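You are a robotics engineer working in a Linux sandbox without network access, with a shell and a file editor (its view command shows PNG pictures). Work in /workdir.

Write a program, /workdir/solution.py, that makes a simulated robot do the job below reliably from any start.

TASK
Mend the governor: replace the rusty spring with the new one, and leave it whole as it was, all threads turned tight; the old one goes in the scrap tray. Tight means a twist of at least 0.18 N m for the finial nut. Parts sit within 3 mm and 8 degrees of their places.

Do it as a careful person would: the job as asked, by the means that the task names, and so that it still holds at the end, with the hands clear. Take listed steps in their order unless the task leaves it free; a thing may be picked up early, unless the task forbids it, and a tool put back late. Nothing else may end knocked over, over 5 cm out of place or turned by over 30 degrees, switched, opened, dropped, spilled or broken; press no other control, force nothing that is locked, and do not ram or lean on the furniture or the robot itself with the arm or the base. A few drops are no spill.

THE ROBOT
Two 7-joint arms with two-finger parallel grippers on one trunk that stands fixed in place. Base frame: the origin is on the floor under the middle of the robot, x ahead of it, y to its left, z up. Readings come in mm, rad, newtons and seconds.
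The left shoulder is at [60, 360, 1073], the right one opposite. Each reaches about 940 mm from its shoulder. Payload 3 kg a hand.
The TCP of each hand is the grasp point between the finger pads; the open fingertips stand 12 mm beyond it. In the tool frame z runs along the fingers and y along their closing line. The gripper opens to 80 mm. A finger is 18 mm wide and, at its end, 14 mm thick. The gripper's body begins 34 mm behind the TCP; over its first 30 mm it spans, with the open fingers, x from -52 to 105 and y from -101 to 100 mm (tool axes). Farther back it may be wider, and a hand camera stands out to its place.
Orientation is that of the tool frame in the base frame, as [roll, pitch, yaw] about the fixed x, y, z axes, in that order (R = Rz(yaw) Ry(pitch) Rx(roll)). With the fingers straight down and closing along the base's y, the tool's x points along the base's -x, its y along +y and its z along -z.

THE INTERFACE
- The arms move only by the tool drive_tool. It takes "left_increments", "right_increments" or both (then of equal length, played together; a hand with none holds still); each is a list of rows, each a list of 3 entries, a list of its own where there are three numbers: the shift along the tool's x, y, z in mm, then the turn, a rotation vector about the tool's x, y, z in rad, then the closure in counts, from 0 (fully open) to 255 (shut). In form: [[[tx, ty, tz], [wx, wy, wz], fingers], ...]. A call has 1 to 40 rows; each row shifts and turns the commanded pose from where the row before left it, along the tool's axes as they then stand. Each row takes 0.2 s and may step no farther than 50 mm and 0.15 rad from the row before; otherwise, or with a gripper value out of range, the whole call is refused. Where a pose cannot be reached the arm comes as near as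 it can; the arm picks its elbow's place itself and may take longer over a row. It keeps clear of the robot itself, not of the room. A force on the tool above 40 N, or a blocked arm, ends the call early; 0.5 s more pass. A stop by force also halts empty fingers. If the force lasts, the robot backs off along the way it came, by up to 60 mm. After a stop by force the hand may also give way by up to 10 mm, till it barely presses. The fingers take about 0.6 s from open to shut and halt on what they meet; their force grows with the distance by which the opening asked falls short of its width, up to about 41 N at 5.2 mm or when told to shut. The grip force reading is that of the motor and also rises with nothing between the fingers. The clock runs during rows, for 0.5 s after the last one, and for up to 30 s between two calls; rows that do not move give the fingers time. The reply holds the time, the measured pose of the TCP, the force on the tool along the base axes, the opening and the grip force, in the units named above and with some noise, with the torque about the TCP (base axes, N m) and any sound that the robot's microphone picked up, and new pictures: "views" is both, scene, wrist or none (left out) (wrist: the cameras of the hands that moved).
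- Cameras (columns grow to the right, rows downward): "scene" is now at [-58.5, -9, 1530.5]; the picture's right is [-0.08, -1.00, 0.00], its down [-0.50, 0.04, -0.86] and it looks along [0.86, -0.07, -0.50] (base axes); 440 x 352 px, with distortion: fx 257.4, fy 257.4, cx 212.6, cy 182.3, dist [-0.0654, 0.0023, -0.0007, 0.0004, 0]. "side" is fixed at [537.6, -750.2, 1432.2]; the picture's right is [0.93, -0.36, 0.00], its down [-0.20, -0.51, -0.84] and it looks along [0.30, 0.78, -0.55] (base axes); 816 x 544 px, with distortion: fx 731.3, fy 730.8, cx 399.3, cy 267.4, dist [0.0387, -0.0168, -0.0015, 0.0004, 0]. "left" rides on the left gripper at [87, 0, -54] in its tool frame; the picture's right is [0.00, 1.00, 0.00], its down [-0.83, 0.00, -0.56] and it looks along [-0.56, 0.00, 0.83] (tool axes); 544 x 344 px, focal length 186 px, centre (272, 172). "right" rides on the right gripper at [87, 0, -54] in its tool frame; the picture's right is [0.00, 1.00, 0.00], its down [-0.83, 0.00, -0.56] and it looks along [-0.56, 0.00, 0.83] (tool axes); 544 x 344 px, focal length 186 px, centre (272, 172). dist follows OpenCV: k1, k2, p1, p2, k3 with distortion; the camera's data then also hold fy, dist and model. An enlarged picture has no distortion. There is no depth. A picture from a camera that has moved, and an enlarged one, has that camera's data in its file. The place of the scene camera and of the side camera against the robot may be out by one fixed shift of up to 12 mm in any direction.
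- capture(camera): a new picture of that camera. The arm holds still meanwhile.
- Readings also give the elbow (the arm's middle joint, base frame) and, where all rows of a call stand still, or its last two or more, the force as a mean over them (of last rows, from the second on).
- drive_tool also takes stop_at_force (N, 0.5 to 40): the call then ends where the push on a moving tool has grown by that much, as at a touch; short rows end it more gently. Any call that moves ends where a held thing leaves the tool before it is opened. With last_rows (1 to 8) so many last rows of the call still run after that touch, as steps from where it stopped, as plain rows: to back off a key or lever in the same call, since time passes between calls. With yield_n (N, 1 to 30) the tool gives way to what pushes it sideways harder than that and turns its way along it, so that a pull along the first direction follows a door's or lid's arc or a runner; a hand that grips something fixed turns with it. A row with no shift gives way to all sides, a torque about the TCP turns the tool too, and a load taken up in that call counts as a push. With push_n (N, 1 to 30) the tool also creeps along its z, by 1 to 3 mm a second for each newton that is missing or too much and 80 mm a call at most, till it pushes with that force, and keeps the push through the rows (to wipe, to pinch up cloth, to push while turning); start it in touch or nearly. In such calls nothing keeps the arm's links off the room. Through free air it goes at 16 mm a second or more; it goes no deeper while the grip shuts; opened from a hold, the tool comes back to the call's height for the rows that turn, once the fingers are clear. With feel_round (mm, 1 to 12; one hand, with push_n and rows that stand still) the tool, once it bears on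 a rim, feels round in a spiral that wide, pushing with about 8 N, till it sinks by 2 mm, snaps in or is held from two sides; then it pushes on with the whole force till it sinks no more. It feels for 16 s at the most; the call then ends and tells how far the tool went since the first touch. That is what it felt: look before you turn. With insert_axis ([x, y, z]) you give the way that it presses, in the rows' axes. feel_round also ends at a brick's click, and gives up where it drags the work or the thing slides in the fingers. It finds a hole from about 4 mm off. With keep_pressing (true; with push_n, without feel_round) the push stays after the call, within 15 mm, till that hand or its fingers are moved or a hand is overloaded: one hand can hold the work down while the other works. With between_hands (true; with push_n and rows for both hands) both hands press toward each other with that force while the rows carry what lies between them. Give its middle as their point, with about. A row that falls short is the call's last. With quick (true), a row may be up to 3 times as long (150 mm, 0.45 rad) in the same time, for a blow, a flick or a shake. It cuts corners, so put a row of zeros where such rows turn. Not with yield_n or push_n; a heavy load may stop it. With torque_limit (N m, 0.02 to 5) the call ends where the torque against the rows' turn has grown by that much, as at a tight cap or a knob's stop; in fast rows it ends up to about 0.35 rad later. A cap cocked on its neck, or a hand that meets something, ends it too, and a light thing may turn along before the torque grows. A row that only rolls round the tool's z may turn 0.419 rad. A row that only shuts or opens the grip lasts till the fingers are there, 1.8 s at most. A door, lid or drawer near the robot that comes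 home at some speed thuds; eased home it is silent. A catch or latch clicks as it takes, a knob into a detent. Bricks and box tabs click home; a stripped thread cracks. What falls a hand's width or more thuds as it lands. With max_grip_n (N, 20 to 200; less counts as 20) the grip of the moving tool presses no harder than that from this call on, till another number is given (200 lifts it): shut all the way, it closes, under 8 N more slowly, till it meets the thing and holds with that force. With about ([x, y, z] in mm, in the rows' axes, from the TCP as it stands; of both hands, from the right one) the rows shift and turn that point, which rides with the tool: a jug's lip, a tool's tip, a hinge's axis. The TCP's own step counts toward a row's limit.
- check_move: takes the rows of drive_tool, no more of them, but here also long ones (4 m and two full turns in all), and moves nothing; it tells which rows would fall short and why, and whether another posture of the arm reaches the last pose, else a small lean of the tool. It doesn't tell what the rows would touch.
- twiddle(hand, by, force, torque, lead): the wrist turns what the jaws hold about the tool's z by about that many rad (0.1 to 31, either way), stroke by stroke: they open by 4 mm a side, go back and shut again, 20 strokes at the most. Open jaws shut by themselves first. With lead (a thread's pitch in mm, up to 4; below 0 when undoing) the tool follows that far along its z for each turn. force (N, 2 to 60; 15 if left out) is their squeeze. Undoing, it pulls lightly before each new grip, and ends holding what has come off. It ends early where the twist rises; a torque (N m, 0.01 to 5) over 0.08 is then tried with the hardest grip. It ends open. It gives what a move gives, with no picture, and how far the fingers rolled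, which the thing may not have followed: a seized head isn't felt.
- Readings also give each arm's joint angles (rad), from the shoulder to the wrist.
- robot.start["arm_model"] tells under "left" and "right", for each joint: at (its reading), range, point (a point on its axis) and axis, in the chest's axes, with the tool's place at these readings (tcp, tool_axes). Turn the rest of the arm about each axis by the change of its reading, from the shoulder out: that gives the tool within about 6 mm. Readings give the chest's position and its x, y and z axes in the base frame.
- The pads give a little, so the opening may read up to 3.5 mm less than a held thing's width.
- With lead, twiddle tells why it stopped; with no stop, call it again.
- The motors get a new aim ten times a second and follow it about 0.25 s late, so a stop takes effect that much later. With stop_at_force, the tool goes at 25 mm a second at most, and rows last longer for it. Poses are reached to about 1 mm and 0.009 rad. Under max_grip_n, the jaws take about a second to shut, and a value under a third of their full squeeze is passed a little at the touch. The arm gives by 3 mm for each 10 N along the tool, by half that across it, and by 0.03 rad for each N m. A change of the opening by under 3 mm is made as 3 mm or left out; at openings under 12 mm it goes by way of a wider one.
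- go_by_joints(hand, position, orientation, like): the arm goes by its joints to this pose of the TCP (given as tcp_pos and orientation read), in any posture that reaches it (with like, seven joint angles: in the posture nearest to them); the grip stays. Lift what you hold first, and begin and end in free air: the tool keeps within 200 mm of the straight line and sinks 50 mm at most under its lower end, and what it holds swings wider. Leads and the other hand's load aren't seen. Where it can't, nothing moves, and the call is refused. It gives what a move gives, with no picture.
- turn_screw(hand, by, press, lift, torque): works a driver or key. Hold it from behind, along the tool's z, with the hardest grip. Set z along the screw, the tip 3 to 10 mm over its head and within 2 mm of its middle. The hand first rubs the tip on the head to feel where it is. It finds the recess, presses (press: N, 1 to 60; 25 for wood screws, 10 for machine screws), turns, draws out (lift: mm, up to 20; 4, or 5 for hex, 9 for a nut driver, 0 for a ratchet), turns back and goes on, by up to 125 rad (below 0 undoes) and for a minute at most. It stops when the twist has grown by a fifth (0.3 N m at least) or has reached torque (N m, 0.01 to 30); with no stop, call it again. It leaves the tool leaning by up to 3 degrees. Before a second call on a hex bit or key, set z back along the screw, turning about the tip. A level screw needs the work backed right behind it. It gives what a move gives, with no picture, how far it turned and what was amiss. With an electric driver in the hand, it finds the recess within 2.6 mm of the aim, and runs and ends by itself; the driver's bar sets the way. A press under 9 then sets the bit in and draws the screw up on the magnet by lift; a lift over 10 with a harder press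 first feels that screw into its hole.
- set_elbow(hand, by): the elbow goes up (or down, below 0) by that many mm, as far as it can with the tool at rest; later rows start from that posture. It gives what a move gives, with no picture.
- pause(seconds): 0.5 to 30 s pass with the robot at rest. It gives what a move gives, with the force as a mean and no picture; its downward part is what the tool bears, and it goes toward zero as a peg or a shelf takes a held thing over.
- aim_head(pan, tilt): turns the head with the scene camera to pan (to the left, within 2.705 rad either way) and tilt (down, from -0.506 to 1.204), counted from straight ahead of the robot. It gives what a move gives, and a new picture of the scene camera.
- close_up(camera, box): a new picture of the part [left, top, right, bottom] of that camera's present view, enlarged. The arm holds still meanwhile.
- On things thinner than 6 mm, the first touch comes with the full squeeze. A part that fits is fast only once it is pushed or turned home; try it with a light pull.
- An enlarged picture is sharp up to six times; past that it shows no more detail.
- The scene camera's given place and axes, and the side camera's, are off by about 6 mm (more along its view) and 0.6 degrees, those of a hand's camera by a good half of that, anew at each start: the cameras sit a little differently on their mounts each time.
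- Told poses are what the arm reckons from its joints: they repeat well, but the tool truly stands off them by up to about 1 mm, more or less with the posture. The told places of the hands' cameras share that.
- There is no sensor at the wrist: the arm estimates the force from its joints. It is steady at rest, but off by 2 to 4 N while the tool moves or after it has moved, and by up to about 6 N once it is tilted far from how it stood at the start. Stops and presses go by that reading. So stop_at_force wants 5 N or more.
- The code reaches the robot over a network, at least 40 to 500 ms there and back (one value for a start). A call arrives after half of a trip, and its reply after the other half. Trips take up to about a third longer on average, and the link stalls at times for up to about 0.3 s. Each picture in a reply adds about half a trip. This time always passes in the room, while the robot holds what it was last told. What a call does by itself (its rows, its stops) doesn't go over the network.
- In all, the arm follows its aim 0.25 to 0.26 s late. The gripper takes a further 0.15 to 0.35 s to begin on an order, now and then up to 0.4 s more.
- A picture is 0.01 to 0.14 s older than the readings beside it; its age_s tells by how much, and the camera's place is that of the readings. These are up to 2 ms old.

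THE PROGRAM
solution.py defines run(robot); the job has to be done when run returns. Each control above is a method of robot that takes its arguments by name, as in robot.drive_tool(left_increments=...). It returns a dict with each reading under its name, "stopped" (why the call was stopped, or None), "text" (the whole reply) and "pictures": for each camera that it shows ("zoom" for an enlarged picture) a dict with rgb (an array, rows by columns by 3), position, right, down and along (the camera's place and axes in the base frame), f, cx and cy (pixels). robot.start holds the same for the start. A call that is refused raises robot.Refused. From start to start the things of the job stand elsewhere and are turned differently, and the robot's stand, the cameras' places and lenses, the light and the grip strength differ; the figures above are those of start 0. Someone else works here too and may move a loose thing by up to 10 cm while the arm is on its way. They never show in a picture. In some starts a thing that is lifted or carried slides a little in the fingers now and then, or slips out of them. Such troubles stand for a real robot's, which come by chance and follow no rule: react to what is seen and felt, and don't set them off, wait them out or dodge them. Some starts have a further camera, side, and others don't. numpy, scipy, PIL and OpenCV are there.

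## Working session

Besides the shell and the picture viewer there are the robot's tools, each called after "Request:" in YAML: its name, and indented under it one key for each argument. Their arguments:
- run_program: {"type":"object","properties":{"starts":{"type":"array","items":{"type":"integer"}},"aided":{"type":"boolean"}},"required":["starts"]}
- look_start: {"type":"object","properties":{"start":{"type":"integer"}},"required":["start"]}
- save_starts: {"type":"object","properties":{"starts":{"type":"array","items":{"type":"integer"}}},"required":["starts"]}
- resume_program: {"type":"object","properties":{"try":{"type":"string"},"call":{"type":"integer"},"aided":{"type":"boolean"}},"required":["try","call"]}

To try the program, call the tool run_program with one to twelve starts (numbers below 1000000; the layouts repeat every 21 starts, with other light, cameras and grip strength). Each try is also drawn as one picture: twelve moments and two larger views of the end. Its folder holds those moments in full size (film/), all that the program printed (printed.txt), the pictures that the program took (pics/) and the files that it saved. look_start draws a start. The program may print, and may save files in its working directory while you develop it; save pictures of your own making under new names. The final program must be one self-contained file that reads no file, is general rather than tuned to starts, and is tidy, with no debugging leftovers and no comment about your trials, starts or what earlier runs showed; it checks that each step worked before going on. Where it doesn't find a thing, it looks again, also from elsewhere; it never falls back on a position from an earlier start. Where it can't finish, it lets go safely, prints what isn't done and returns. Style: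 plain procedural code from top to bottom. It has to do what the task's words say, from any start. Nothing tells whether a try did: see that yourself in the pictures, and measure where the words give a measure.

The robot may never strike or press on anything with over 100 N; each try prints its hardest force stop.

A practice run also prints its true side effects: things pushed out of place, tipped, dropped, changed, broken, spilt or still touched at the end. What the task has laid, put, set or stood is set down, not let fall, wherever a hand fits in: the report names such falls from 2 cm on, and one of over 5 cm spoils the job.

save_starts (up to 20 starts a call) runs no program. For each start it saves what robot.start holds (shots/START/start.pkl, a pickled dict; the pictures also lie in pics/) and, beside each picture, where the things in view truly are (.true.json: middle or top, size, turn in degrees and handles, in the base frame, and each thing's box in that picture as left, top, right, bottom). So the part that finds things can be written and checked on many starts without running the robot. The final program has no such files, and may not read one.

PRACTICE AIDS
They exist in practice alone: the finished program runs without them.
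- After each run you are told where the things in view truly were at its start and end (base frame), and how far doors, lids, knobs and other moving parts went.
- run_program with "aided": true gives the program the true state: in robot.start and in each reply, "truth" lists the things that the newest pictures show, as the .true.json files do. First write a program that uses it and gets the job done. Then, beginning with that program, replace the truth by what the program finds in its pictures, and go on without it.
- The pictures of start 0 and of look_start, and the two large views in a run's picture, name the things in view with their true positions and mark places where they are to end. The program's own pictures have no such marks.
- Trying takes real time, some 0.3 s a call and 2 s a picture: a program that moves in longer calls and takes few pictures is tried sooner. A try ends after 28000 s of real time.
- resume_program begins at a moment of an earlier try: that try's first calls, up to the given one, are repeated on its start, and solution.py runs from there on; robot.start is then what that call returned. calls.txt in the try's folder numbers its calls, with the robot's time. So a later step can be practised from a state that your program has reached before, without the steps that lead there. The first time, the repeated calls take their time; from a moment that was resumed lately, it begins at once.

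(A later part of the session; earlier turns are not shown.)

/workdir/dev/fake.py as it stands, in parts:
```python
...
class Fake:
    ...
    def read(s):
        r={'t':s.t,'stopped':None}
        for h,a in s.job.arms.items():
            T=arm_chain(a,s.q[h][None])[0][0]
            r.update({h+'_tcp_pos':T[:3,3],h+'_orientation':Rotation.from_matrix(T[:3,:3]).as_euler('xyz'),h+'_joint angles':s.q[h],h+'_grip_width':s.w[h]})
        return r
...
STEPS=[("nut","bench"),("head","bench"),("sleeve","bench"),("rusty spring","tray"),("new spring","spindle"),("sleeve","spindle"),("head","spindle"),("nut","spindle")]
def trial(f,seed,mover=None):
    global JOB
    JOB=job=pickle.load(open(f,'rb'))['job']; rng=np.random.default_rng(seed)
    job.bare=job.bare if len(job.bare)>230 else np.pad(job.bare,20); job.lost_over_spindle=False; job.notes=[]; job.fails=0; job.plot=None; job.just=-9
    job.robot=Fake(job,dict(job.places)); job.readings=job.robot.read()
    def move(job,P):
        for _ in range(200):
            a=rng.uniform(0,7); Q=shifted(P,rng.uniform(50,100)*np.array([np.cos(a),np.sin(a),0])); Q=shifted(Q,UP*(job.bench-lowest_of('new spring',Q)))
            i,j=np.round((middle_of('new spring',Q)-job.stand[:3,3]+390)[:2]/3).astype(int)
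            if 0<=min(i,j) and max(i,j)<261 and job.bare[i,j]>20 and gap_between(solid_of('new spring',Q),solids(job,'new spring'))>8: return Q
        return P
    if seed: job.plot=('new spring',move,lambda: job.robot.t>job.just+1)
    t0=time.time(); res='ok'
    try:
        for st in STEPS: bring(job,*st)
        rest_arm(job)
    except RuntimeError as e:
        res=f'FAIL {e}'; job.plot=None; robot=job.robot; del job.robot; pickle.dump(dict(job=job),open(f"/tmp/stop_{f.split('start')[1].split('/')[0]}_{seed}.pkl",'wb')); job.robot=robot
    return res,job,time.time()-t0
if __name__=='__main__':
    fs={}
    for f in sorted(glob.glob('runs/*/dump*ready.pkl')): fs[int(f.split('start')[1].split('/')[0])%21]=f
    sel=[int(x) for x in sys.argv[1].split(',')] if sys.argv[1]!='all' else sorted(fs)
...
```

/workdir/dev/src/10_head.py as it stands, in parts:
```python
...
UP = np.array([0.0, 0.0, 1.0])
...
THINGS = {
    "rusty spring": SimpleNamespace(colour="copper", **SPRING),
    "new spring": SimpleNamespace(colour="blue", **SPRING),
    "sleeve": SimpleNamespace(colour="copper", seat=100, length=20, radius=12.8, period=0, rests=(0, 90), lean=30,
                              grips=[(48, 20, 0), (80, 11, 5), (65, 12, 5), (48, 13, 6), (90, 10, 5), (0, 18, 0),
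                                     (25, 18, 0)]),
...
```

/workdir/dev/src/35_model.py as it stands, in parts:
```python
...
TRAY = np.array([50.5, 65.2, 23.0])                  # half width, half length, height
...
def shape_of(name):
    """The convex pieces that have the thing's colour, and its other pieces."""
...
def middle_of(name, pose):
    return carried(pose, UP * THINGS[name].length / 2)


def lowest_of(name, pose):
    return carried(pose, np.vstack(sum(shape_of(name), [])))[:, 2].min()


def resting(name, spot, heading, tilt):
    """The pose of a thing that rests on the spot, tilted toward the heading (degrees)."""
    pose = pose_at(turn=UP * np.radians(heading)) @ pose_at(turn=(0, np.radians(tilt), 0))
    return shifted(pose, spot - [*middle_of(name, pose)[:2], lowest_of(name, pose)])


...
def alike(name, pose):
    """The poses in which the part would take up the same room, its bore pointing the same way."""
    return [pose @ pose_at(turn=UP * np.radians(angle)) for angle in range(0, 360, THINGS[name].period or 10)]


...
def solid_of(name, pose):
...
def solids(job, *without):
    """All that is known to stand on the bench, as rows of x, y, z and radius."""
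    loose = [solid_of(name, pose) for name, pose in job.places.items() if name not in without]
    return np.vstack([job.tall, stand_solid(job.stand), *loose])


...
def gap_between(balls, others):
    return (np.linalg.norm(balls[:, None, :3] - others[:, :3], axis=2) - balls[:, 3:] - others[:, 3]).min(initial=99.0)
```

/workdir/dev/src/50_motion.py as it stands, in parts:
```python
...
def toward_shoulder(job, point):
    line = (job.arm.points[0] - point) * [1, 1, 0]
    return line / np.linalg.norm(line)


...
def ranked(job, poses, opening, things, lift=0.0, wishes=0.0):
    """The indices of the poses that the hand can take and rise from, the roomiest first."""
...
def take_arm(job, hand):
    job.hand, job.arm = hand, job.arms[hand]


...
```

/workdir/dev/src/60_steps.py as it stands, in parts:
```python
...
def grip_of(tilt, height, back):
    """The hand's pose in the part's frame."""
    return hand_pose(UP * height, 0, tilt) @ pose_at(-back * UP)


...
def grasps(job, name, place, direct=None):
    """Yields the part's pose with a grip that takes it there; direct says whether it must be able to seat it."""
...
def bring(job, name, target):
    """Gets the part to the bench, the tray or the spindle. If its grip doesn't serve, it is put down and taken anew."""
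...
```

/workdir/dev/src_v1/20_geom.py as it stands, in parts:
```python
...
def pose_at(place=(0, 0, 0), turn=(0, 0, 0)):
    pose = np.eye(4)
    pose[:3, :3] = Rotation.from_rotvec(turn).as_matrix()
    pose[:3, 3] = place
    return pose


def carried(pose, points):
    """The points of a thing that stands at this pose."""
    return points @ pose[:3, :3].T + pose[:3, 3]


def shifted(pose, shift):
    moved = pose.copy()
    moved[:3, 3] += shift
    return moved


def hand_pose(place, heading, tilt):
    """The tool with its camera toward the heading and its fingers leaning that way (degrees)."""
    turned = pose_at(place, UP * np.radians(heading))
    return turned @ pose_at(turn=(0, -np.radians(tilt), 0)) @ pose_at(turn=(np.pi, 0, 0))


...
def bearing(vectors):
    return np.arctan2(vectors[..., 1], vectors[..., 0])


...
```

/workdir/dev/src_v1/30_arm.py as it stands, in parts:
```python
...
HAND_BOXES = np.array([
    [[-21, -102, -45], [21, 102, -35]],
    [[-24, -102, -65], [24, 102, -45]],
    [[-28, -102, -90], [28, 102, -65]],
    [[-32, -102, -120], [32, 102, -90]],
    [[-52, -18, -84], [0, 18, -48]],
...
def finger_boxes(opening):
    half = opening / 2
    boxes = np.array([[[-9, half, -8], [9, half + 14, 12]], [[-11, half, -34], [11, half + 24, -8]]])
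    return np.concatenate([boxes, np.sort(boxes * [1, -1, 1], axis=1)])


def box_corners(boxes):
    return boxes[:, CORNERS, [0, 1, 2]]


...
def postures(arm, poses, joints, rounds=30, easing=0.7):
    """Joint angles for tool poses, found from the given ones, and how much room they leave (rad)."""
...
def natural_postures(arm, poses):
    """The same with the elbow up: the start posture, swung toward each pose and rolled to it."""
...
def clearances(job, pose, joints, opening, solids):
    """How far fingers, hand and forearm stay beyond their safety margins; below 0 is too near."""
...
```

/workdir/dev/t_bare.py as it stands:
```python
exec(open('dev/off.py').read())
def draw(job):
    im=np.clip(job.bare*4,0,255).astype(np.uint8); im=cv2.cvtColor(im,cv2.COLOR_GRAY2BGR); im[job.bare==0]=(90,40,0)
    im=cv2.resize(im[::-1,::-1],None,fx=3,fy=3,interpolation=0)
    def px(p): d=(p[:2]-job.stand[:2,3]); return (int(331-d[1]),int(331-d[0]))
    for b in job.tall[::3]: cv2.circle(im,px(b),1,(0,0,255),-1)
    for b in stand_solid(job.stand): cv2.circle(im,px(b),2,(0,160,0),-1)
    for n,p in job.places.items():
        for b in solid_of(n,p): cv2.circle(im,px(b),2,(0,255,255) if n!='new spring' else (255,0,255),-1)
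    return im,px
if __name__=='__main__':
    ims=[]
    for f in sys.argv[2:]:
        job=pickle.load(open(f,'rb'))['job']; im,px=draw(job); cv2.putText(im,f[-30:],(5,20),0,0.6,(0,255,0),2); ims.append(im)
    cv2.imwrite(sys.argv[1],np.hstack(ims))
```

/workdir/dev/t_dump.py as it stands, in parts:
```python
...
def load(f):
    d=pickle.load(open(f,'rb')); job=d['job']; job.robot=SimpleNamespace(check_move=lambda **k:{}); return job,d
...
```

```bash
cd /workdir; cat > dev/t_push.py <<'EOF'
exec(open('dev/t_dump.py').read().split("if __name__")[0])
job,_=load(sys.argv[1]); name=sys.argv[2]
print({n:middle_of(n,p).round() for n,p in job.places.items()}, job.places[name][:3,2], job.stand[:3,3], np.degrees(bearing(job.stand[:3,0])))
for hand in (job.main,job.helper):
    take_arm(job,hand)
    place, things = job.places[name], solids(job, name)
    solid, middle = solid_of(name, place), middle_of(name, place)
    needed = min(gap_between(solid, things), 3) - 1
    for length, angle in product((45,), range(0, 360, 15)):
        forward = pose_at(turn=UP * np.radians(angle))[:3, 0]
        passed = np.vstack([solid + [*forward * part, 0] for part in np.arange(length, 0, -10)])
        g1,g2=gap_between(passed, things),gap_between(solid + [*forward * length, 0], job.clutter)
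        behind = ((solid[:, :3] - middle) @ forward - solid[:, 3]).min() - 4
        hands, square,tt = [], [],[]
        for tilt, turn in product((0, 15, 30, 45, -15, -30), range(0, 360, 15)):
            h = hand_pose(middle, angle + turn, tilt)
            tips = carried(h, box_corners(finger_boxes(0)[::2]).reshape(-1, 3))
            lift = lowest_of(name, place) + 3 - tips[:, 2].min()
            hands.append(shifted(h, lift * UP + (behind - ((tips - middle) @ forward).max()) * forward)); tt.append((tilt,(angle+turn)%360))
        shift = (length + 4) * forward
        r=ranked(job, hands, 0, things, 30); r0=ranked(job, hands, 0, things, 0)
        e=[i for i in r if ranked(job, [shifted(hands[i], shift)], 0, things, 30)]
        print(hand,angle,f'{g1:.0f} {g2:.0f}',len(r0),len(r),len(e),[tt[i] for i in e[:4]],bool(next(grasps(job,name,shifted(place,length*forward)),None)))
EOF
python dev/t_push.py /tmp/stop_0_0.pkl "new spring"; cat > /tmp/d.py <<'EOF'
exec(open('dev/t_bare.py').read().split("if __name__")[0].replace('331','391'))
job=pickle.load(open('/tmp/stop_0_0.pkl','rb'))['job']; cv2.imwrite('v/a.png',draw(job)[0])
EOF
python /tmp/d.py
```

```text
{'tray': array([736.,  -5., 751.]), 'new spring': array([ 867., -129.,  751.]), 'nut': array([ 711., -233.,  753.]), 'head': array([ 675., -137.,  766.]), 'sleeve': array([ 639., -233.,  750.]), 'rusty spring': array([736.,  -5., 757.])} [1.   0.03 0.  ] [ 800.51 -155.48  739.94] -90.09154351679258
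right 0 20 3 0 0 0 [] False
right 15 19 4 0 0 0 [] False
right 30 19 4 0 0 0 [] False
right 45 18 -4 0 0 0 [] False
right 60 17 -7 0 0 0 [] False
right 75 16 -6 0 0 0 [] False
right 90 15 -6 0 0 0 [] False
right 105 9 -0 0 0 0 [] False
right 120 2 7 0 0 0 [] False
right 135 -4 -3 0 0 0 [] False
right 150 -7 -6 0 0 0 [] False
right 165 -8 -6 0 0 0 [] False
right 180 -7 -7 0 0 0 [] False
right 195 -7 -7 0 0 0 [] False
right 210 -6 -8 0 0 0 [] False
right 225 -5 -8 0 0 0 [] False
right 240 -8 -7 0 0 0 [] False
right 255 3 -6 0 0 0 [] False
right 270 15 2 0 0 0 [] False
right 285 16 9 0 0 0 [] False
right 300 17 13 0 0 0 [] False
right 315 18 9 0 0 0 [] False
right 330 19 5 0 0 0 [] False
right 345 19 2 0 0 0 [] False
left 0 20 3 0 0 0 [] False
left 15 19 4 0 0 0 [] False
left 30 19 4 0 0 0 [] False
left 45 18 -4 0 0 0 [] False
left 60 17 -7 0 0 0 [] False
left 75 16 -6 0 0 0 [] False
left 90 15 -6 0 0 0 [] False
left 105 9 -0 0 0 0 [] False
left 120 2 7 0 0 0 [] False
left 135 -4 -3 0 0 0 [] False
left 150 -7 -6 0 0 0 [] False
left 165 -8 -6 0 0 0 [] False
left 180 -7 -7 0 0 0 [] False
left 195 -7 -7 0 0 0 [] False
left 210 -6 -8 0 0 0 [] False
left 225 -5 -8 0 0 0 [] False
left 240 -8 -7 0 0 0 [] False
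left 255 3 -6 0 0 0 [] False
left 270 15 2 0 0 0 [] False
left 285 16 9 0 0 0 [] False
left 300 17 13 0 0 0 [] False
left 315 18 9 0 0 0 [] False
left 330 19 5 0 0 0 [] False
left 345 19 2 0 0 0 [] False
```

View /workdir/v/a.png

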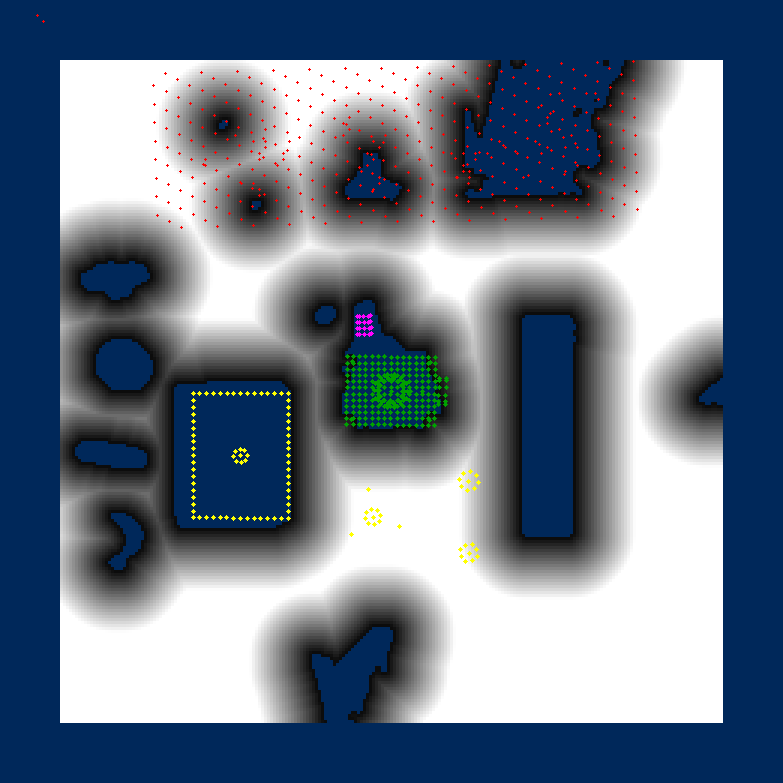

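```bash
cd /workdir; cat dev/t_search2.py; cat dev/t_search3.py; python - <<'EOF'
exec(open('dev/t_dump.py').read().split("if __name__")[0])
job,_=load('/tmp/stop_0_0.pkl'); name='new spring'; take_arm(job,job.main); print(job.main, job.arm.points, job.arm.limits)
place, things = job.places[name], solids(job, name); middle=middle_of(name,place)
for dy in (27,-27):
  for tilt in (15,25,35,45):
    for heading in (-60,-45,-30,-15,0,15,30,45,60):
        h=hand_pose(middle+[0,dy,7],heading,tilt); q,room=natural_postures(job.arm,h[None]); c=clearances(job,h,q[0],0,things)
        q2,room2=postures(job.arm,shifted(h,30*UP)[None],q,15)
        if room[0]>-0.9: print(dy,tilt,heading,room,room2,q[0],c.round())
EOF
```

```text
exec(open('dev/t_dump.py').read().split("if __name__")[0])
job,d=load(glob.glob(sys.argv[1]+'/dump*fail.pkl')[0]); name='new spring'; take_arm(job,job.main)
P=job.places[name]; M=middle_of(name,P)
things=solids(job,name); things=things[np.linalg.norm(things[:,:2]-P[:2,3],axis=1)<260]
for opening in (36,0):
  for off in ((0,0,0),(9,0,0),(-9,0,0),(0,18,0),(0,-18,0)):
    if opening and off[1]: continue
    C=[]
    for lean in range(10,61,5):
        for b in range(-90,121,10):
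            for hd in range(0,360,10):
                T=pose_at(M+off,np.radians(lean)*np.array([np.sin(np.radians(b)),-np.cos(np.radians(b)),0]))@hand_pose((0,0,0),hd,0)
                low=carried(T,box_corners(finger_boxes(opening)))[...,2].min()-job.bench; T=shifted(T,UP*(1.5-low))
                tips=carried(T,np.array([[0,opening/2,12],[0,-opening/2,12]]))[:,2].max()-job.bench
                if tips<14 and carried(T,box_corners(HAND_BOXES))[...,2].min()>job.bench+6: C.append((T,lean,b,hd,round(tips)))
    H=np.array([c[0] for c in C]); j,room=natural_postures(job.arm,H); out=[]
    for c,q,r in zip(C,j,room):
        if r>0.02:
            g=clearances(job,c[0],q,opening,things); out.append((round(g.min(),1),round(r,2),c[1:],g.round(1),c[0][:3,1].round(2)))
    out.sort(key=lambda o:-o[0]); print(opening,off,len(C),len(out),sum(o[0]>0 for o in out))
    for o in out[:3]: print('   ',*o)
exec(open('dev/t_dump.py').read().split("if __name__")[0])
job,d=load(glob.glob('runs/026_start0/dump*fail.pkl')[0]); name='new spring'; take_arm(job,job.main); job.clutter=np.zeros((0,4))
rng=np.random.default_rng(0)
def best(P,deep=14,iters=14):
    M=middle_of(name,P); things=solids(job,name); things=things[np.linalg.norm(things[:,:2]-P[:2,3],axis=1)<200]; own=solid_of(name,P)
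    def score(X):
        H=np.array([pose_at(M,(*np.radians(x[:2]),0))@hand_pose((0,0,0),x[2],0)@pose_at(-np.array([np.clip(x[3],-9,9),x[4],np.clip(x[5],0,deep)])) for x in X])
        j,room=natural_postures(job.arm,H); S=[]
        for T,q,r,x in zip(H,j,room,X):
            if r<0.02: S.append((-99,None)); continue
            op=np.clip(x[6],30,80); g=clearances(job,T,q,op,things); g[1]/=10
            loc=np.column_stack([carried(np.linalg.inv(T),own[:,:3]),own[:,3]]); between=op/2-np.abs(loc[:,1]).max()-4-1
            g=np.append(g,between); g[1]=g[1]*3; S.append((g.min(),g.round(1)))
        return S
    X=np.column_stack([rng.uniform(-40,40,1500),rng.uniform(-45,0,1500),rng.uniform(0,360,1500),rng.uniform(-9,9,1500),rng.uniform(-25,25,1500),rng.uniform(4,deep,1500),rng.uniform(50,80,1500)])
    S=score(X)
    for it in range(iters):
        o=np.argsort([-s[0] for s in S])[:25]; X=X[o]; S=[S[i] for i in o]
        N=np.repeat(X,10,0)+rng.normal(size=(250,7))*[4,4,8,3,4,2,5]*0.85**it; X=np.vstack([X,N]); S+=score(N)
    i=np.argmax([s[0] for s in S]); return S[i],X[i].round(1)
P=job.places[name]
for dy,deep in ((0,12),(0,15),(25,12),(50,12),(-40,12),(-60,12),(-80,12)): print(dy,deep,*best(shifted(P,[0,dy,0]),deep),flush=True)
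right [[  59.9 -359.9 1073.1]
 [  59.9 -359.9 1073.1]
 [ -41.3 -368.9 1372.3]
 [  35.7 -355.5 1398.8]
 [ 419.4 -293.6 1342.2]
 [ 419.4 -293.6 1342.2]
 [ 506.3 -280.  1235.2]] [[-2.86  2.86]
 [-1.73  1.73]
 [-2.86  2.86]
 [ 0.1   3.04]
 [-2.86  2.86]
 [-0.58  3.12]
 [-3.65  2.08]]
27 25 -15 [0.23] [0.32] [ 0.34  1.36 -0.01  0.78 -0.38  0.67 -2.28] [ 14.  21. -13.  17.  33.  -4.  38.]
27 25 0 [0.34] [0.41] [ 0.31  1.31  0.01  0.89 -0.28  0.54 -2.62] [ 19.  21.  -7.  16.  33. -15.  38.]
27 25 15 [0.38] [0.45] [ 0.25  1.3   0.1   0.93 -0.2   0.48 -2.99] [ 21.  21.  -7.  16.  33. -26.  38.]
27 25 30 [0.35] [0.39] [ 0.12  1.33  0.32  0.91 -0.31  0.51 -3.29] [ 20.  21.  -8.  16.  33. -39.  38.]
27 25 45 [0.09] [0.13] [-0.02  1.44  0.63  0.82 -0.54  0.64 -3.56] [ 18.  21.  -8.  16.  33. -53.  38.]
27 35 -30 [0.2] [0.3] [ 0.39  1.38 -0.04  0.75 -0.67  0.73 -1.78] [  9.  18. -13.   7.  21.   7.  30.]
27 35 -15 [0.39] [0.46] [ 0.37  1.3  -0.08  0.95 -0.63  0.47 -2.01] [ 13.  18. -13.   6.  21.  -0.  30.]
27 35 0 [0.46] [0.54] [ 0.35  1.27 -0.08  1.04 -0.44  0.28 -2.4 ] [ 17.  18.  -9.   4.  21. -13.  30.]
27 35 15 [0.46] [0.54] [ 0.26  1.27  0.06  1.08 -0.28  0.19 -2.89] [ 19.  18.  -8.   4.  21. -26.  30.]
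27 35 30 [0.4] [0.47] [ 0.04  1.32  0.39  1.05 -0.45  0.24 -3.22] [ 18.  18.  -8.   4.  21. -42.  30.]
27 35 45 [0.12] [0.16] [-0.15  1.47  0.78  0.97 -0.72  0.42 -3.53] [ 16.  18.  -8.   4.  21. -55.  30.]
27 45 -30 [0.28] [0.37] [ 0.41  1.35 -0.08  0.84 -0.95  0.67 -1.52] [  7.  20. -13.  -2.   9.  12.  19.]
27 45 -15 [0.44] [0.51] [ 0.41  1.29 -0.17  0.99 -0.95  0.37 -1.65] [ 10.  20. -13.  -1.   9.   4.  19.]
27 45 0 [0.43] [0.52] [ 0.46  1.3  -0.31  1.08 -0.62  0.07 -2.06] [ 14.  20. -13.  -7.   9. -13.  15.]
27 45 15 [0.43] [0.52] [ 0.32  1.29 -0.07  1.13 -0.29 -0.07 -2.78] [ 16.  20.  -9.  -8.   9. -27.  16.]
27 45 30 [0.35] [0.43] [-0.01  1.37  0.42  1.08 -0.62  0.01 -3.12] [ 16.  20.  -8.  -8.   9. -44.  19.]
27 45 45 [0.1] [0.16] [-0.25  1.57  0.91  1.03 -0.85  0.25 -3.55] [ 14.  20. -10.  -7.   9. -52.  15.]
-27 15 -30 [-0.09] [0.12] [ 0.29  1.5  -0.04  0.47 -0.18  1.   -2.24] [ 15.  29.  -9.  23.  40. -53.  44.]
-27 15 -15 [0.18] [0.27] [ 0.26  1.36  0.02  0.73 -0.2   0.83 -2.5 ] [ 17.  29.  -8.  23.  40. -53.  44.]
-27 15 0 [0.26] [0.33] [ 0.23  1.32  0.05  0.81 -0.16  0.76 -2.8 ] [ 20.  29. -10.  23.  40. -46.  44.]
-27 15 15 [0.28] [0.35] [ 0.18  1.32  0.13  0.83 -0.16  0.74 -3.1 ] [ 17.  29.  -8.  23.  40. -38.  44.]
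-27 15 30 [0.25] [0.31] [ 0.09  1.35  0.3   0.8  -0.27  0.77 -3.37] [ 15.  29.  -9.  23.  40. -30.  44.]
-27 15 45 [0.03] [0.07] [ 0.01  1.43  0.54  0.7  -0.47  0.88 -3.62] [ 13.  29.  -8.  23.  40. -21.  44.]
-27 25 -45 [-0.03] [0.15] [ 0.32  1.47 -0.03  0.53 -0.44  0.98 -1.82] [ 12.  21. -13.  16.  33. -33.  38.]
-27 25 -30 [0.31] [0.39] [ 0.3   1.3  -0.02  0.87 -0.46  0.72 -2.01] [ 13.  21. -13.  16.  33. -44.  38.]
-27 25 -15 [0.44] [0.5] [ 0.28  1.25 -0.02  1.   -0.39  0.55 -2.31] [ 16.  21.  -9.  16.  33. -55.  38.]
-27 25 0 [0.5] [0.57] [ 0.24  1.22  0.01  1.06 -0.27  0.44 -2.68] [ 20.  21. -11.  16.  33. -54.  38.]
-27 25 15 [0.5] [0.57] [ 0.15  1.23  0.14  1.08 -0.23  0.41 -3.04] [ 16.  21. -13.  16.  33. -38.  38.]
-27 25 30 [0.34] [0.38] [-0.02  1.28  0.4   1.05 -0.41  0.47 -3.31] [ 13.  21. -13.  16.  33. -26.  38.]
-27 25 45 [0.09] [0.13] [-0.18  1.41  0.72  0.96 -0.66  0.62 -3.56] [ 12.  21.  -9.  16.  33. -13.  38.]
-27 25 60 [0.18] [0.2] [ 0.32  1.33 -0.24  0.82  0.76  0.8   1.9 ] [ 12.  21.  -8.  18.  33. -13.  38.]
-27 35 -45 [0.18] [0.28] [ 0.34  1.38 -0.03  0.74 -0.7   0.87 -1.59] [ 10.  18. -13.   4.  21. -21.  30.]
-27 35 -30 [0.43] [0.49] [ 0.32  1.26 -0.06  0.98 -0.73  0.6  -1.75] [ 11.  18. -13.   4.  21. -36.  30.]
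-27 35 -15 [0.51] [0.59] [ 0.32  1.22 -0.11  1.1  -0.64  0.36 -2.02] [ 14.  18. -11.   4.  21. -48.  30.]
-27 35 0 [0.52] [0.6] [ 0.29  1.21 -0.09  1.18 -0.41  0.19 -2.47] [ 18.  18. -11.   4.  21. -53.  30.]
-27 35 15 [0.51] [0.59] [ 0.15  1.21  0.11  1.2  -0.31  0.13 -2.95] [ 14.  18. -13.   4.  21. -39.  30.]
-27 35 30 [0.41] [0.46] [-0.11  1.3   0.47  1.16 -0.56  0.22 -3.24] [ 11.  18. -13.   4.  21. -24.  30.]
-27 35 45 [0.1] [0.14] [-0.3   1.47  0.85  1.08 -0.81  0.42 -3.55] [ 10.  18. -11.   4.  21. -19.  30.]
-27 35 60 [0.38] [0.4] [ 0.23  1.27 -0.04  0.95  0.85  0.66  1.69] [  9.  18. -13.  10.  21. -11.  30.]
-27 45 -45 [0.24] [0.33] [ 0.37  1.36 -0.04  0.79 -0.94  0.87 -1.4 ] [  8.  20. -13.  -7.   9. -12.  19.]
-27 45 -30 [0.47] [0.53] [ 0.36  1.25 -0.11  1.03 -1.02  0.56 -1.46] [  8.  20. -13.  -8.   9. -26.  19.]
-27 45 -15 [0.5] [0.58] [ 0.38  1.23 -0.23  1.12 -0.99  0.26 -1.61] [ 12.  20. -13.  -8.   9. -41.  19.]
-27 45 0 [0.47] [0.54] [ 0.44  1.26 -0.36  1.22 -0.44 -0.05 -2.23] [ 15.  20. -13.  -7.   9. -52.  11.]
-27 45 15 [0.45] [0.46] [ 0.2   1.24  0.    1.23 -0.32 -0.13 -2.87] [ 12.  20. -13.  -8.   9. -38.  19.]
-27 45 30 [0.37] [0.44] [-0.16  1.36  0.5   1.17 -0.74  0.   -3.13] [  8.  20. -13.  -8.   9. -34.  19.]
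-27 45 45 [0.06] [0.12] [-0.39  1.57  0.97  1.12 -0.93  0.27 -3.58] [  8.  20. -13.  -7.   9. -34.  14.]
-27 45 60 [0.46] [0.52] [0.13 1.26 0.11 1.01 1.01 0.59 1.45] [  7.  20. -13.   4.   9. -24.  19.]
```

```bash
cd /workdir; cat > /tmp/s.py <<'EOF'
exec(open('dev/t_dump.py').read().split("if __name__")[0])
job,_=load('/tmp/stop_0_0.pkl'); name='new spring'; job.clutter=np.zeros((0,4))
P0=job.places[name]; things=solids(job,name)
sh=np.vstack([things - [0, 0, drop, 0] for drop in range(0, 121, 15)]); sh=sh[sh[:,2]>job.bench]
for hand in ('right',):
  take_arm(job,hand)
  for dy in (-130,-110,-90,-70,-50,-35,0,30,45,60,80):
    P=shifted(P0,[0,dy,0]); poses=alike(name,P)+alike(name,P@pose_at(27*UP,(np.pi,0,0))); C=[]
    for roll,g,h in product((0,np.pi),range(50,91,5),(13,18,23)):
        G=grip_of(g,h,7)@pose_at(turn=roll*UP)
        for k,p in enumerate(poses):
            T=p@G
            if carried(T,box_corners(np.concatenate([HAND_BOXES,finger_boxes(36)])))[...,2].min()>job.bench+1: C.append((T,round(roll),g,h,k))
    j,room=natural_postures(job.arm,np.array([c[0] for c in C])); out=[]
    for c,q,r in zip(C,j,room):
        if r>0.0: g=clearances(job,c[0],q,36,sh); out.append((round(g.min(),1),round(r,2),c[1:],g.round()))
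    out.sort(key=lambda o:-o[0]); print(hand,dy,len(C),len(out),sum(o[0]>0 for o in out),*out[:1],bool(next(grasps(job,name,P),None)))
EOF
python /tmp/s.py; python dev/t_search2.py runs/026_start0
```

```text
right -130 102 45 8 (np.float64(13.5), np.float64(0.07), (0, 85, 13, 36), array([28., 40., 13., 96., 45., 16., 47.])) False
right -110 102 43 6 (np.float64(8.9), np.float64(0.14), (0, 85, 18, 36), array([14., 40.,  9., 96., 45., 14., 47.])) False
right -90 102 43 3 (np.float64(4.9), np.float64(0.03), (0, 85, 18, 36), array([13., 40.,  5., 96., 45., 12., 47.])) False
right -70 102 41 0 (np.float64(-4.5), np.float64(0.21), (0, 80, 13, 36), array([18., 33.,  1., 96., 43., -5., 46.])) False
right -50 102 39 0 (np.float64(-22.8), np.float64(0.12), (3, 80, 13, 36), array([ 18.,  33.,  -8.,  96.,  43., -23.,  46.])) False
right -35 102 37 0 (np.float64(-37.6), np.float64(0.15), (3, 80, 18, 36), array([ 13.,  33., -10.,  96.,  43., -38.,  46.])) False
right 0 102 34 0 (np.float64(-30.2), np.float64(0.52), (3, 50, 23, 36), array([  4.,   2., -13.,  96.,  14., -30.,  23.])) False
right 30 102 29 0 (np.float64(-8.7), np.float64(0.5), (0, 60, 23, 36), array([ 7., 10., -8., 96.,  6., -9., 33.])) False
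right 45 102 27 0 (np.float64(-7.0), np.float64(0.1), (0, 70, 13, 36), array([19., 20., -7., 96., 27., -0., 41.])) False
right 60 102 25 0 (np.float64(-7.0), np.float64(0.08), (0, 70, 18, 36), array([15., 20., -7., 96., 27.,  3., 41.])) False
right 80 102 21 0 (np.float64(-6.6), np.float64(0.02), (0, 65, 13, 36), array([26., 15., -7., 96., 16.,  0., 38.])) False
36 (0, 0, 0) 2244 526 0
    -11.7 0.24 (40, 70, 60, 13) [  0.    5.   -9.    2.1  15.8 -11.7  26.6] [ 0.88 -0.46 -0.11]
    -11.9 0.23 (45, -40, 310, 14) [  2.7   5.  -11.9  -3.8   9.7   7.7  20.9] [-0.73 -0.68 -0.12]
    -13.0 0.05 (30, -40, 130, 10) [  1.3   5.  -13.   -7.5   8.1  -4.2  35.7] [0.75 0.66 0.09]
36 (9, 0, 0) 2244 322 0
    -8.0 0.07 (40, 70, 60, 13) [ 7.3  5.  -8.   2.  15.8 -7.7 26.6] [ 0.88 -0.46 -0.11]
    -10.3 0.13 (45, 70, 60, 14) [  7.8   5.   -8.   -3.5   9.7 -10.3  20.9] [ 0.88 -0.45 -0.12]
    -11.0 0.05 (40, 70, 70, 7) [  4.7   5.  -11.   -1.9  13.8  -7.5  23.1] [ 0.94 -0.34  0.  ]
36 (-9, 0, 0) 2244 679 0
    -8.0 0.33 (45, -40, 310, 14) [-4.6  5.  -8.  -2.7  9.7  6.9 20.9] [-0.73 -0.68 -0.12]
    -8.7 0.16 (25, -40, 120, 12) [-5.5  5.  -8.   4.1 20.6 -8.7 41.2] [0.84 0.52 0.14]
    -9.0 0.1 (40, 80, 70, 13) [-6.6  5.  -9.   2.9 15.8 -7.4 26.6] [ 0.95 -0.3  -0.11]
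0 (0, 0, 0) 4004 1244 0
    -7.0 0.05 (30, -40, 0, 9) [18.4  5.  -7.  15.2  3.3 -4.7 36.5] [-0.07 -0.94  0.32]
    -7.0 0.05 (30, -40, 170, 9) [19.8  5.  -7.   9.6  9.  -4.5 35.9] [ 0.22  0.94 -0.25]
    -7.0 0.05 (30, -40, 180, 9) [18.4  5.  -7.   9.   3.3 -4.5 36.4] [ 0.07  0.94 -0.32]
0 (9, 0, 0) 4004 870 0
    -8.0 0.06 (40, 70, 60, 9) [15.4  5.  -8.   0.  13.8 -7.7 24.5] [ 0.88 -0.46 -0.11]
    -9.0 0.28 (40, -30, 350, 10) [24.4  5.  -9.   2.2  4.9 -7.8 25.8] [-0.24 -0.94  0.22]
    -11.0 0.05 (40, 70, 70, 7) [ 12.9   5.  -11.   -1.9  13.8  -7.5  23.1] [ 0.94 -0.34  0.  ]
0 (-9, 0, 0) 4004 1543 0
    -5.8 0.07 (25, -40, 90, 8) [ 0.2  5.  -5.8 -0.1  6.3 -5.5 40. ] [0.95 0.05 0.32]
    -7.0 0.23 (30, -40, 0, 9) [11.   5.  -7.   9.8  3.3 -4.1 36.5] [-0.07 -0.94  0.32]
    -7.0 0.23 (30, -40, 180, 9) [11.   5.  -7.   9.8  3.3 -3.9 36.4] [ 0.07  0.94 -0.32]
0 (0, 18, 0) 4004 943 0
    -3.3 0.03 (25, -30, 90, 9) [ 8.   5.   1.8 -3.3  3.4  3.4 40.1] [0.93 0.04 0.37]
    -3.3 0.03 (25, -30, 100, 8) [ 8.2  5.  -1.7 -3.3  6.3  2.  40. ] [0.92 0.21 0.32]
    -3.4 0.02 (25, -20, 80, 8) [ 5.6  5.  -2.1 -3.4  0.6 -1.  39.5] [ 0.9  -0.14  0.42]
0 (0, -18, 0) 4004 1481 0
    -7.2 0.08 (25, 70, 30, 8) [14.4  5.  -7.2 20.5 10.3 -7.  39.7] [ 0.52 -0.81 -0.27]
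    -7.5 0.06 (30, 70, 30, 9) [15.2  5.  -7.5 16.2  3.3 -0.7 36.4] [ 0.53 -0.79 -0.32]
    -8.0 0.16 (30, 70, 60, 7) [12.1  5.  -8.  13.5 22.7 -6.6 34.1] [ 0.87 -0.48 -0.09]
```

```bash
cd /workdir; tail -12 runs/026_start0/log.txt | cut -c1-200; tail -12 runs/026_start0/calls.txt; cat > /tmp/s.py <<'EOF'
exec(open('dev/t_dump.py').read().split("if __name__")[0])
job,_=load(glob.glob('runs/026_start0/dump*fail.pkl')[0]); name='new spring'; job.clutter=np.zeros((0,4)); take_arm(job,'right')
P=job.places[name]; M=middle_of(name,P); things=solids(job,name); things=things[np.linalg.norm(things[:,:2]-M[:2],axis=1)<260]
for off in ((0,-4,9.5),(-8,-4,9.5),(8,-4,9.5),(0,-14,2),(-8,-14,2),(8,-14,2),(0,0,-2),(0,-25,-2),(-8,-25,-2)):
    C=[]
    for lean in range(10,51,5):
        for b in range(-90,121,10):
            for hd in range(0,360,10):
                T=pose_at(M,np.radians(lean)*np.array([np.sin(np.radians(b)),-np.cos(np.radians(b)),0]))@hand_pose((0,0,0),hd,0)
                tips=carried(T,box_corners(finger_boxes(0)[::2]).reshape(-1,3)); T=shifted(T,M+off-tips[tips[:,2].argmin()])
                if carried(T,box_corners(HAND_BOXES))[...,2].min()>job.bench+6: C.append((T,lean,b,hd))
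    H=np.array([c[0] for c in C]); j,room=natural_postures(job.arm,H); out=[]
    for c,q,r in zip(C,j,room):
        if r>0.02:
            g=clearances(job,c[0],q,0,things); out.append((round(g.min(),1),round(r,2),c[1:],g.round(1),c[0][:3,3].round()))
    out.sort(key=lambda o:-o[0]); print(off,len(C),len(out),sum(o[0]>0 for o in out))
    for o in out[:3]: print('   ',*o)
EOF
python /tmp/s.py
```

```text
 387.2 #114    put_in_tray rusty spring
 398.8 #120        fit11 tray found 0.73 mid [735.4  -5.3 751.4] tilt 0.0 moved [-0.3 -0.2  0. ] | err [ 0.4 -0.3 -0.6] true tilt 0 yaw -90.0
 398.8 #120      set_down rusty spring
 398.8 #120        carry
 404.0 #124            fit12 rusty spring found 1.00 mid [735.3  -6.4 791. ] tilt 13.8 moved [-0.  -1.   1.3] | err [0.3 0.6 1. ] true tilt 15 yaw 11.0
 405.7 #125          = carry goal [735.4  -8.6 746.5] tcp [735.4  -3.  798.6] tilt 36 head 90 q [0.32 0.97 0.12 1.38 0.79 0.7  1.36] w 21.1 cpu 0.2
 405.7 #125        lower
 408.2 #126            > drive_tool {'stop_at_force': 6} tcp [735.9  -3.7 770.3] w 21.1 F [-1.1 -1.5 -2.3] | stops so far: 1, the hardest at 40 N stopped in row 6 (right hand): touch; the commanded po
 408.2 #126          = lower 1.1 cpu 0.0
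 411.3 #129          fit13 rusty spring found 0.79 mid [736.1 -13.6 760.8] tilt 13.8 moved [ 0.2 -7.1  0. ] | err [ 0.1 -2.6  2.8] true tilt 0 yaw 11.0
 411.3 #129  bring new spring spindle
 411.3 #129    pick new spring 0
121 400.0 s check_move
122 402.7 s drive_tool
123 404.0 s drive_tool
124 404.4 s close_up
125 405.7 s drive_tool
126 408.2 s drive_tool
127 409.7 s drive_tool
128 411.3 s drive_tool
129 411.7 s close_up
130 415.6 s check_move
131 416.9 s drive_tool
132 424.4 s drive_tool
(0, -4, 9.5) 5676 2006 0
    -6.0 0.07 (35, -50, 220) [ 19.2 193.   -6.   96.    2.3  -2.1  50. ] [ 863. -142.  778.]
    -6.0 0.13 (35, -40, 30) [ 24.4 193.   -6.   96.    3.   -5.7  51.4] [ 874. -134.  779.]
    -6.0 0.08 (35, -40, 40) [ 23.6 193.   -6.   96.    1.9  -3.1  50.9] [ 875. -131.  779.]
(-8, -4, 9.5) 5676 2440 0
    -6.0 0.22 (35, -50, 220) [ 13.9 193.   -6.   96.    2.3  -2.   50. ] [ 855. -142.  778.]
    -6.0 0.18 (35, -50, 230) [ 16.6 193.   -6.   96.    1.9  -1.3  50.8] [ 858. -141.  779.]
    -6.0 0.23 (35, -40, 40) [ 18.6 193.   -6.   96.    1.9  -2.7  50.9] [ 867. -131.  779.]
(8, -4, 9.5) 5676 1694 0
    -7.0 0.21 (40, -40, 0) [ 27.8 193.   -7.   96.    8.   -5.9  46.3] [ 875. -139.  780.]
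    -7.0 0.17 (40, -40, 10) [ 31.8 193.   -7.   96.    2.   -4.2  46.7] [ 877. -137.  780.]
    -7.0 0.25 (40, -40, 170) [ 22.2 193.   -7.   96.   13.2  -7.   45.6] [ 873. -141.  779.]
(0, -14, 2) 5038 1735 0
    -7.0 0.08 (40, -50, 170) [ 17.4 118.   -7.   96.    0.5  -3.3  38.8] [ 866. -149.  772.]
    -7.0 0.08 (40, -50, 350) [ 17.4 118.   -7.   96.    0.5  -3.5  38.8] [ 866. -149.  772.]
    -7.2 0.06 (35, 70, 30) [ 19.2 118.   -7.2  96.    7.6  -6.2  43.6] [ 864. -135.  772.]
(-8, -14, 2) 5038 2140 0
    -7.4 0.22 (40, -50, 170) [  9.6 118.   -7.4  96.    0.5  -3.3  38.8] [ 858. -149.  772.]
    -7.4 0.23 (40, -50, 350) [  9.6 118.   -7.4  96.    0.5  -3.4  38.8] [ 858. -149.  772.]
    -8.0 0.12 (35, -50, 130) [  9.5 118.   -8.   96.    7.3  -2.9  39.7] [ 859. -143.  768.]
(8, -14, 2) 5038 1421 0
    -7.0 0.02 (35, 70, 30) [ 26.1 118.   -7.   96.    7.6  -3.   43.6] [ 872. -135.  772.]
    -7.4 0.11 (35, 70, 20) [ 30.6 118.   -7.4  96.    2.2  -3.1  44. ] [ 875. -136.  772.]
    -8.0 0.17 (35, 60, 70) [ 28.4 118.   -8.   96.   29.8  -4.1  41. ] [ 887. -147.  769.]
(0, 0, -2) 4642 1328 0
    -7.3 0.2 (35, -40, 180) [22.5 78.  -7.  96.   3.6 -7.3 39.6] [ 868. -136.  768.]
    -7.5 0.21 (35, -40, 0) [22.5 78.  -7.  96.   3.6 -7.5 39.7] [ 868. -136.  768.]
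    -8.0 0.06 (35, -50, 140) [10.2 78.  -8.  96.   4.2  1.8 37. ] [ 859. -138.  765.]
(0, -25, -2) 4642 1615 0
    -2.9 0.1 (30, 70, 180) [26.9 78.  -2.9 96.   0.1 -2.  43.9] [ 873. -147.  767.]
    -4.3 0.16 (30, 70, 190) [25.6 78.  -3.  96.   2.4 -4.3 44.1] [ 870. -146.  767.]
    -7.0 0.16 (30, 70, 20) [21.2 78.  -7.  96.   5.9 -3.  44. ] [ 868. -145.  767.]
(-8, -25, -2) 4642 1996 0
    -5.4 0.25 (30, 70, 180) [19.3 78.   3.2 96.   0.1 -5.4 43.9] [ 865. -147.  767.]
    -7.0 0.05 (30, 80, 20) [16.2 78.  -7.  96.   2.4  1.6 44.1] [ 861. -145.  767.]
    -7.2 0.03 (30, 80, 30) [12.9 78.  -7.2 96.   5.9  1.  44. ] [ 858. -145.  767.]
```

```bash
cd /workdir; cat > dev/drops.py <<'EOF'
"""Random drops in the planning stand-in.  usage: drops.py layouts n names"""
exec(open('dev/fake.py').read().split("if __name__")[0])
def state(f,stage):
    cache=f"/tmp/state_{f.split('start')[1].split('/')[0]}_{stage}.pkl"
    import os
    if os.path.exists(cache): return pickle.load(open(cache,'rb'))
    global JOB
    JOB=job=pickle.load(open(f,'rb'))['job']; job.bare=job.bare if len(job.bare)>230 else np.pad(job.bare,20)
    cl=job.clutter; d=np.linalg.norm(cl[:,:2]-job.stand[:2,3],axis=1); loc=carried(np.linalg.inv(job.stand),cl[:,:3])
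    tr=carried(np.linalg.inv(job.places['tray']),cl[:,:3]); keep=(d>115)|((np.abs(loc[:,:2])<[50,40]).all(1))|((np.abs(tr[:,:2])<[55,70]).all(1)); job.clutter=cl[keep]
    job.lost_over_spindle=False; job.notes=[]; job.fails=0; job.plot=None; job.just=-9
    job.robot=Fake(job,dict(job.places)); job.readings=job.robot.read()
    for st in STEPS[:stage]: bring(job,*st)
    del job.robot; pickle.dump(job,open(cache,'wb')); return pickle.load(open(cache,'rb'))
def drop(job,name,rng):
    while True:
        spot=job.stand[:3,3]+[*rng.normal(size=2)*75,0]+35*toward_shoulder(job,job.stand[:3,3]); tilt=rng.choice(THINGS[name].rests[1:])
        loc=carried(np.linalg.inv(job.places['tray']),spot); intray=(np.abs(loc[:2])<TRAY[:2]).all()
        P=resting(name,spot+4*UP*intray,rng.uniform(0,360),tilt); so=solid_of(name,P)
        if gap_between(so,solids(job,name))>1 and (intray or gap_between(so,job.clutter)>-2) and np.linalg.norm(spot-job.stand[:3,3])<200: return P,tilt,intray
if __name__=='__main__':
    fs={}
    for f in sorted(glob.glob('runs/*/dump*ready.pkl')): fs[int(f.split('start')[1].split('/')[0])%21]=f
    for s in eval(sys.argv[1]):
        for name in sys.argv[3].split(','):
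            name={'spring':'new spring'}.get(name,name); stage=STEPS.index((name,'spindle'))
            for seed in range(int(sys.argv[2])):
                try: JOB=job=state(fs[s],stage)
                except RuntimeError as e: print(s,'no state',e); break
                job.notes=[]; job.fails=0; job.robot=Fake(job,dict(job.places)); rng=np.random.default_rng(seed+100*s+10000*stage); del job.places[name]
                P,tilt,intray=drop(job,name,rng); job.robot.world[name]=job.places[name]=P; t0=time.time(); res='ok'
                pickle.dump(dict(job=SimpleNamespace(**{k:v for k,v in vars(job).items() if k!='robot'})),open(f'/tmp/drop_{s}_{name[-4:]}_{seed}.pkl','wb'))
                try: bring(job,name,'spindle')
                except RuntimeError as e: res=f'FAIL {e}'
                print(s,name,seed,tilt,(middle_of(name,P)-job.stand[:3,3])[:2].round(),'tray'*int(intray),res,' '.join(job.notes),f'{time.time()-t0:.0f}s',flush=True)
EOF
(timeout 550 python dev/drops.py "[2,4,5,6]" 4 nut,head,sleeve > /tmp/o1.txt 2>&1 &  timeout 550 python dev/drops.py "[8,9,11,20]" 4 nut,head,sleeve > /tmp/o2.txt 2>&1; wait); cat /tmp/o1.txt /tmp/o2.txt | cut -c1-170
```

```text
2 nut 0 90 [-77.  79.]  ok nL_22 nL^ 4s
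2 nut 1 132 [-93. -60.]  ok nL_90 nL_90 nL_44 nL^ 75s
2 nut 2 90 [114. -37.]  ok nudgeR[-33.   9.] nL_90 nL_44 nL^ 72s
2 nut 3 90 [ 5. 90.]  ok nL_90 nL_44 nL^ 40s
2 head 0 60 [65. 50.]  ok hL^ 1s
2 head 1 111 [ 62. -53.]  ok hR_7 hL^ 8s
2 head 2 111 [-8. 86.]  FAIL neither hand finds a way to the head  55s
2 head 3 111 [-80.  34.]  FAIL neither hand finds a way to the head  10s
2 sleeve 0 90 [-21. 120.]  FAIL neither hand finds a way to the sleeve  26s
2 sleeve 1 90 [-104.   74.]  ok nudgeL[ -9. -33.] sL^ 6s
2 sleeve 2 90 [ 34. 110.]  FAIL neither hand finds a way to the sleeve  35s
2 sleeve 3 90 [-36. 117.]  ok nudgeL[-18.  67.] sL^ 32s
4 nut 0 132 [177. -19.]  FAIL neither hand finds a way to the nut  9s
4 nut 1 90 [-18.  76.]  FAIL neither hand finds a way to the nut  18s
4 nut 2 90 [102.  40.]  FAIL neither hand finds a way to the nut  18s
4 nut 3 132 [-88.  21.]  ok nR_90 nR_22 nR^ 35s
4 head 0 111 [-116.   27.]  ok hR^ 1s
4 head 1 60 [-91. -56.]  ok hR^ 2s
4 head 2 60 [-74. -29.]  ok hR^ 1s
4 head 3 60 [119.  27.]  FAIL neither hand finds a way to the head  26s
8 nut 0 90 [-63.   7.]  ok nR_90 nR_44 nR^ 36s
8 nut 1 90 [-131.  -30.]  ok nR_22 nR^ 4s
8 nut 2 132 [-51. -76.]  ok nR_90 nR_44 nR^ 35s
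8 nut 3 132 [ 85. -18.]  FAIL neither hand finds a way to the nut  18s
8 head 0 60 [ -2. -92.]  FAIL neither hand finds a way to the head  18s
8 head 1 111 [-67. -74.]  FAIL neither hand finds a way to the head  26s
dev/src/50_motion.py:6: UserWarning: Gimbal lock detected. Setting third angle to zero since it is not possible to uniquely determine all angles.
  reply = getattr(job.robot, control)(**arguments)
8 head 2 111 [-101.  -70.]  ok nudgeR[-29. -17.] hR^ 14s
8 head 3 111 [-142.   11.]  ok hR^ 2s
8 sleeve 0 90 [ 61. -48.]  FAIL neither hand finds a way to the sleeve  25s
8 sleeve 1 90 [ 89. -19.]  FAIL neither hand finds a way to the sleeve  17s
8 sleeve 2 90 [-63.  78.]  FAIL neither hand finds a way to the sleeve  29s
8 sleeve 3 90 [ 83. 140.]  ok sL_30 sR^ 5s
9 nut 0 90 [-91.  81.]  ok nR_44 nR^ 4s
```

```bash
cd /workdir; cat > dev/t_rough.py <<'EOF'
exec(open('dev/drops.py').read().split("if __name__")[0])
def rough(job,name,P,opening=46):
    centre=max(carried(P,np.array([p.mean(0) for p in shape_of(name)[0][:3 if name=='head' else 1]])),key=lambda c:c[2])
    hands=[];wish=[]
    for lean,way_,heading in product((0,12,24,36,46),range(0,360,20),range(0,360,15)):
        if lean==0 and way_: continue
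        T=pose_at(centre,np.radians(lean)*pose_at(turn=UP*np.radians(way_))[:3,0])@hand_pose((0,0,0),heading,0)
        low=carried(T,box_corners(finger_boxes(opening)))[...,2].min()-lowest
        back=max((2.5-low)/-T[2,2],0)
        if back<11 and abs(T[2,1])<0.45: hands.append(T@pose_at(-back*UP)); wish.append(-back/10)
    return [hands[i] for i in ranked(job,hands,opening,solids(job,name),30,wish)]
fs={}
for f in sorted(glob.glob('runs/*/dump*ready.pkl')): fs[int(f.split('start')[1].split('/')[0])%21]=f
tot={}
for s in eval(sys.argv[1]):
    for name in ('nut','head','sleeve'):
        stage=STEPS.index((name,'spindle'))
        for seed in range(int(sys.argv[2])):
            try: JOB=job=state(fs[s],stage)
            except RuntimeError as e: print(s,'no state',e); break
            job.notes=[]; job.robot=Fake(job,dict(job.places)); rng=np.random.default_rng(seed+100*s+10000*stage); del job.places[name]
            P,tilt,intray=drop(job,name,rng); job.places[name]=P; lowest=lowest_of(name,P); res=''; t0=time.time()
            for kind,fn in (('G',lambda:next(grasps(job,name,P),None)),('R',lambda:len(rough(job,name,P)))):
                for hand in (job.main,job.helper):
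                    take_arm(job,hand)
                    if not res and fn(): res=kind
            tot[res]=tot.get(res,0)+1
            if not res: print(s,name,seed,tilt,job.stand[:2,3].round(),(middle_of(name,P)-job.stand[:3,3])[:2].round(),'tray'*int(intray),f'leaflet {gap_between(solid_of(name,P),job.tall):.0f} {time.time()-t0:.0f}s',flush=True)
print(tot)
EOF
(timeout 550 python dev/t_rough.py "[2,4,5,6]" 10 > /tmp/o1.txt 2>&1 &  timeout 550 python dev/t_rough.py "[8,9,11,20]" 10 > /tmp/o2.txt 2>&1; wait); cat /tmp/o1.txt /tmp/o2.txt | grep -v -e Warn -e getattr | cut -c1-170
```

```text
Traceback (most recent call last):
  File "/workdir/dev/t_rough.py", line 1, in <module>
    exec(open('dev/drops.py').read().split("if __name__")[0])
    ~~~~^^^^^^^^^^^^^^^^^^^^^^^^^^^^^^^^^^^^^^^^^^^^^^^^^^^^^
  File "<string>", line 2
    exec(open('dev/fake.py').read().split("
                                          ^
SyntaxError: unterminated string literal (detected at line 2)
Traceback (most recent call last):
  File "/workdir/dev/t_rough.py", line 1, in <module>
    exec(open('dev/drops.py').read().split("if __name__")[0])
    ~~~~^^^^^^^^^^^^^^^^^^^^^^^^^^^^^^^^^^^^^^^^^^^^^^^^^^^^^
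  File "<string>", line 2
    exec(open('dev/fake.py').read().split("
                                          ^
SyntaxError: unterminated string literal (detected at line 2)
```

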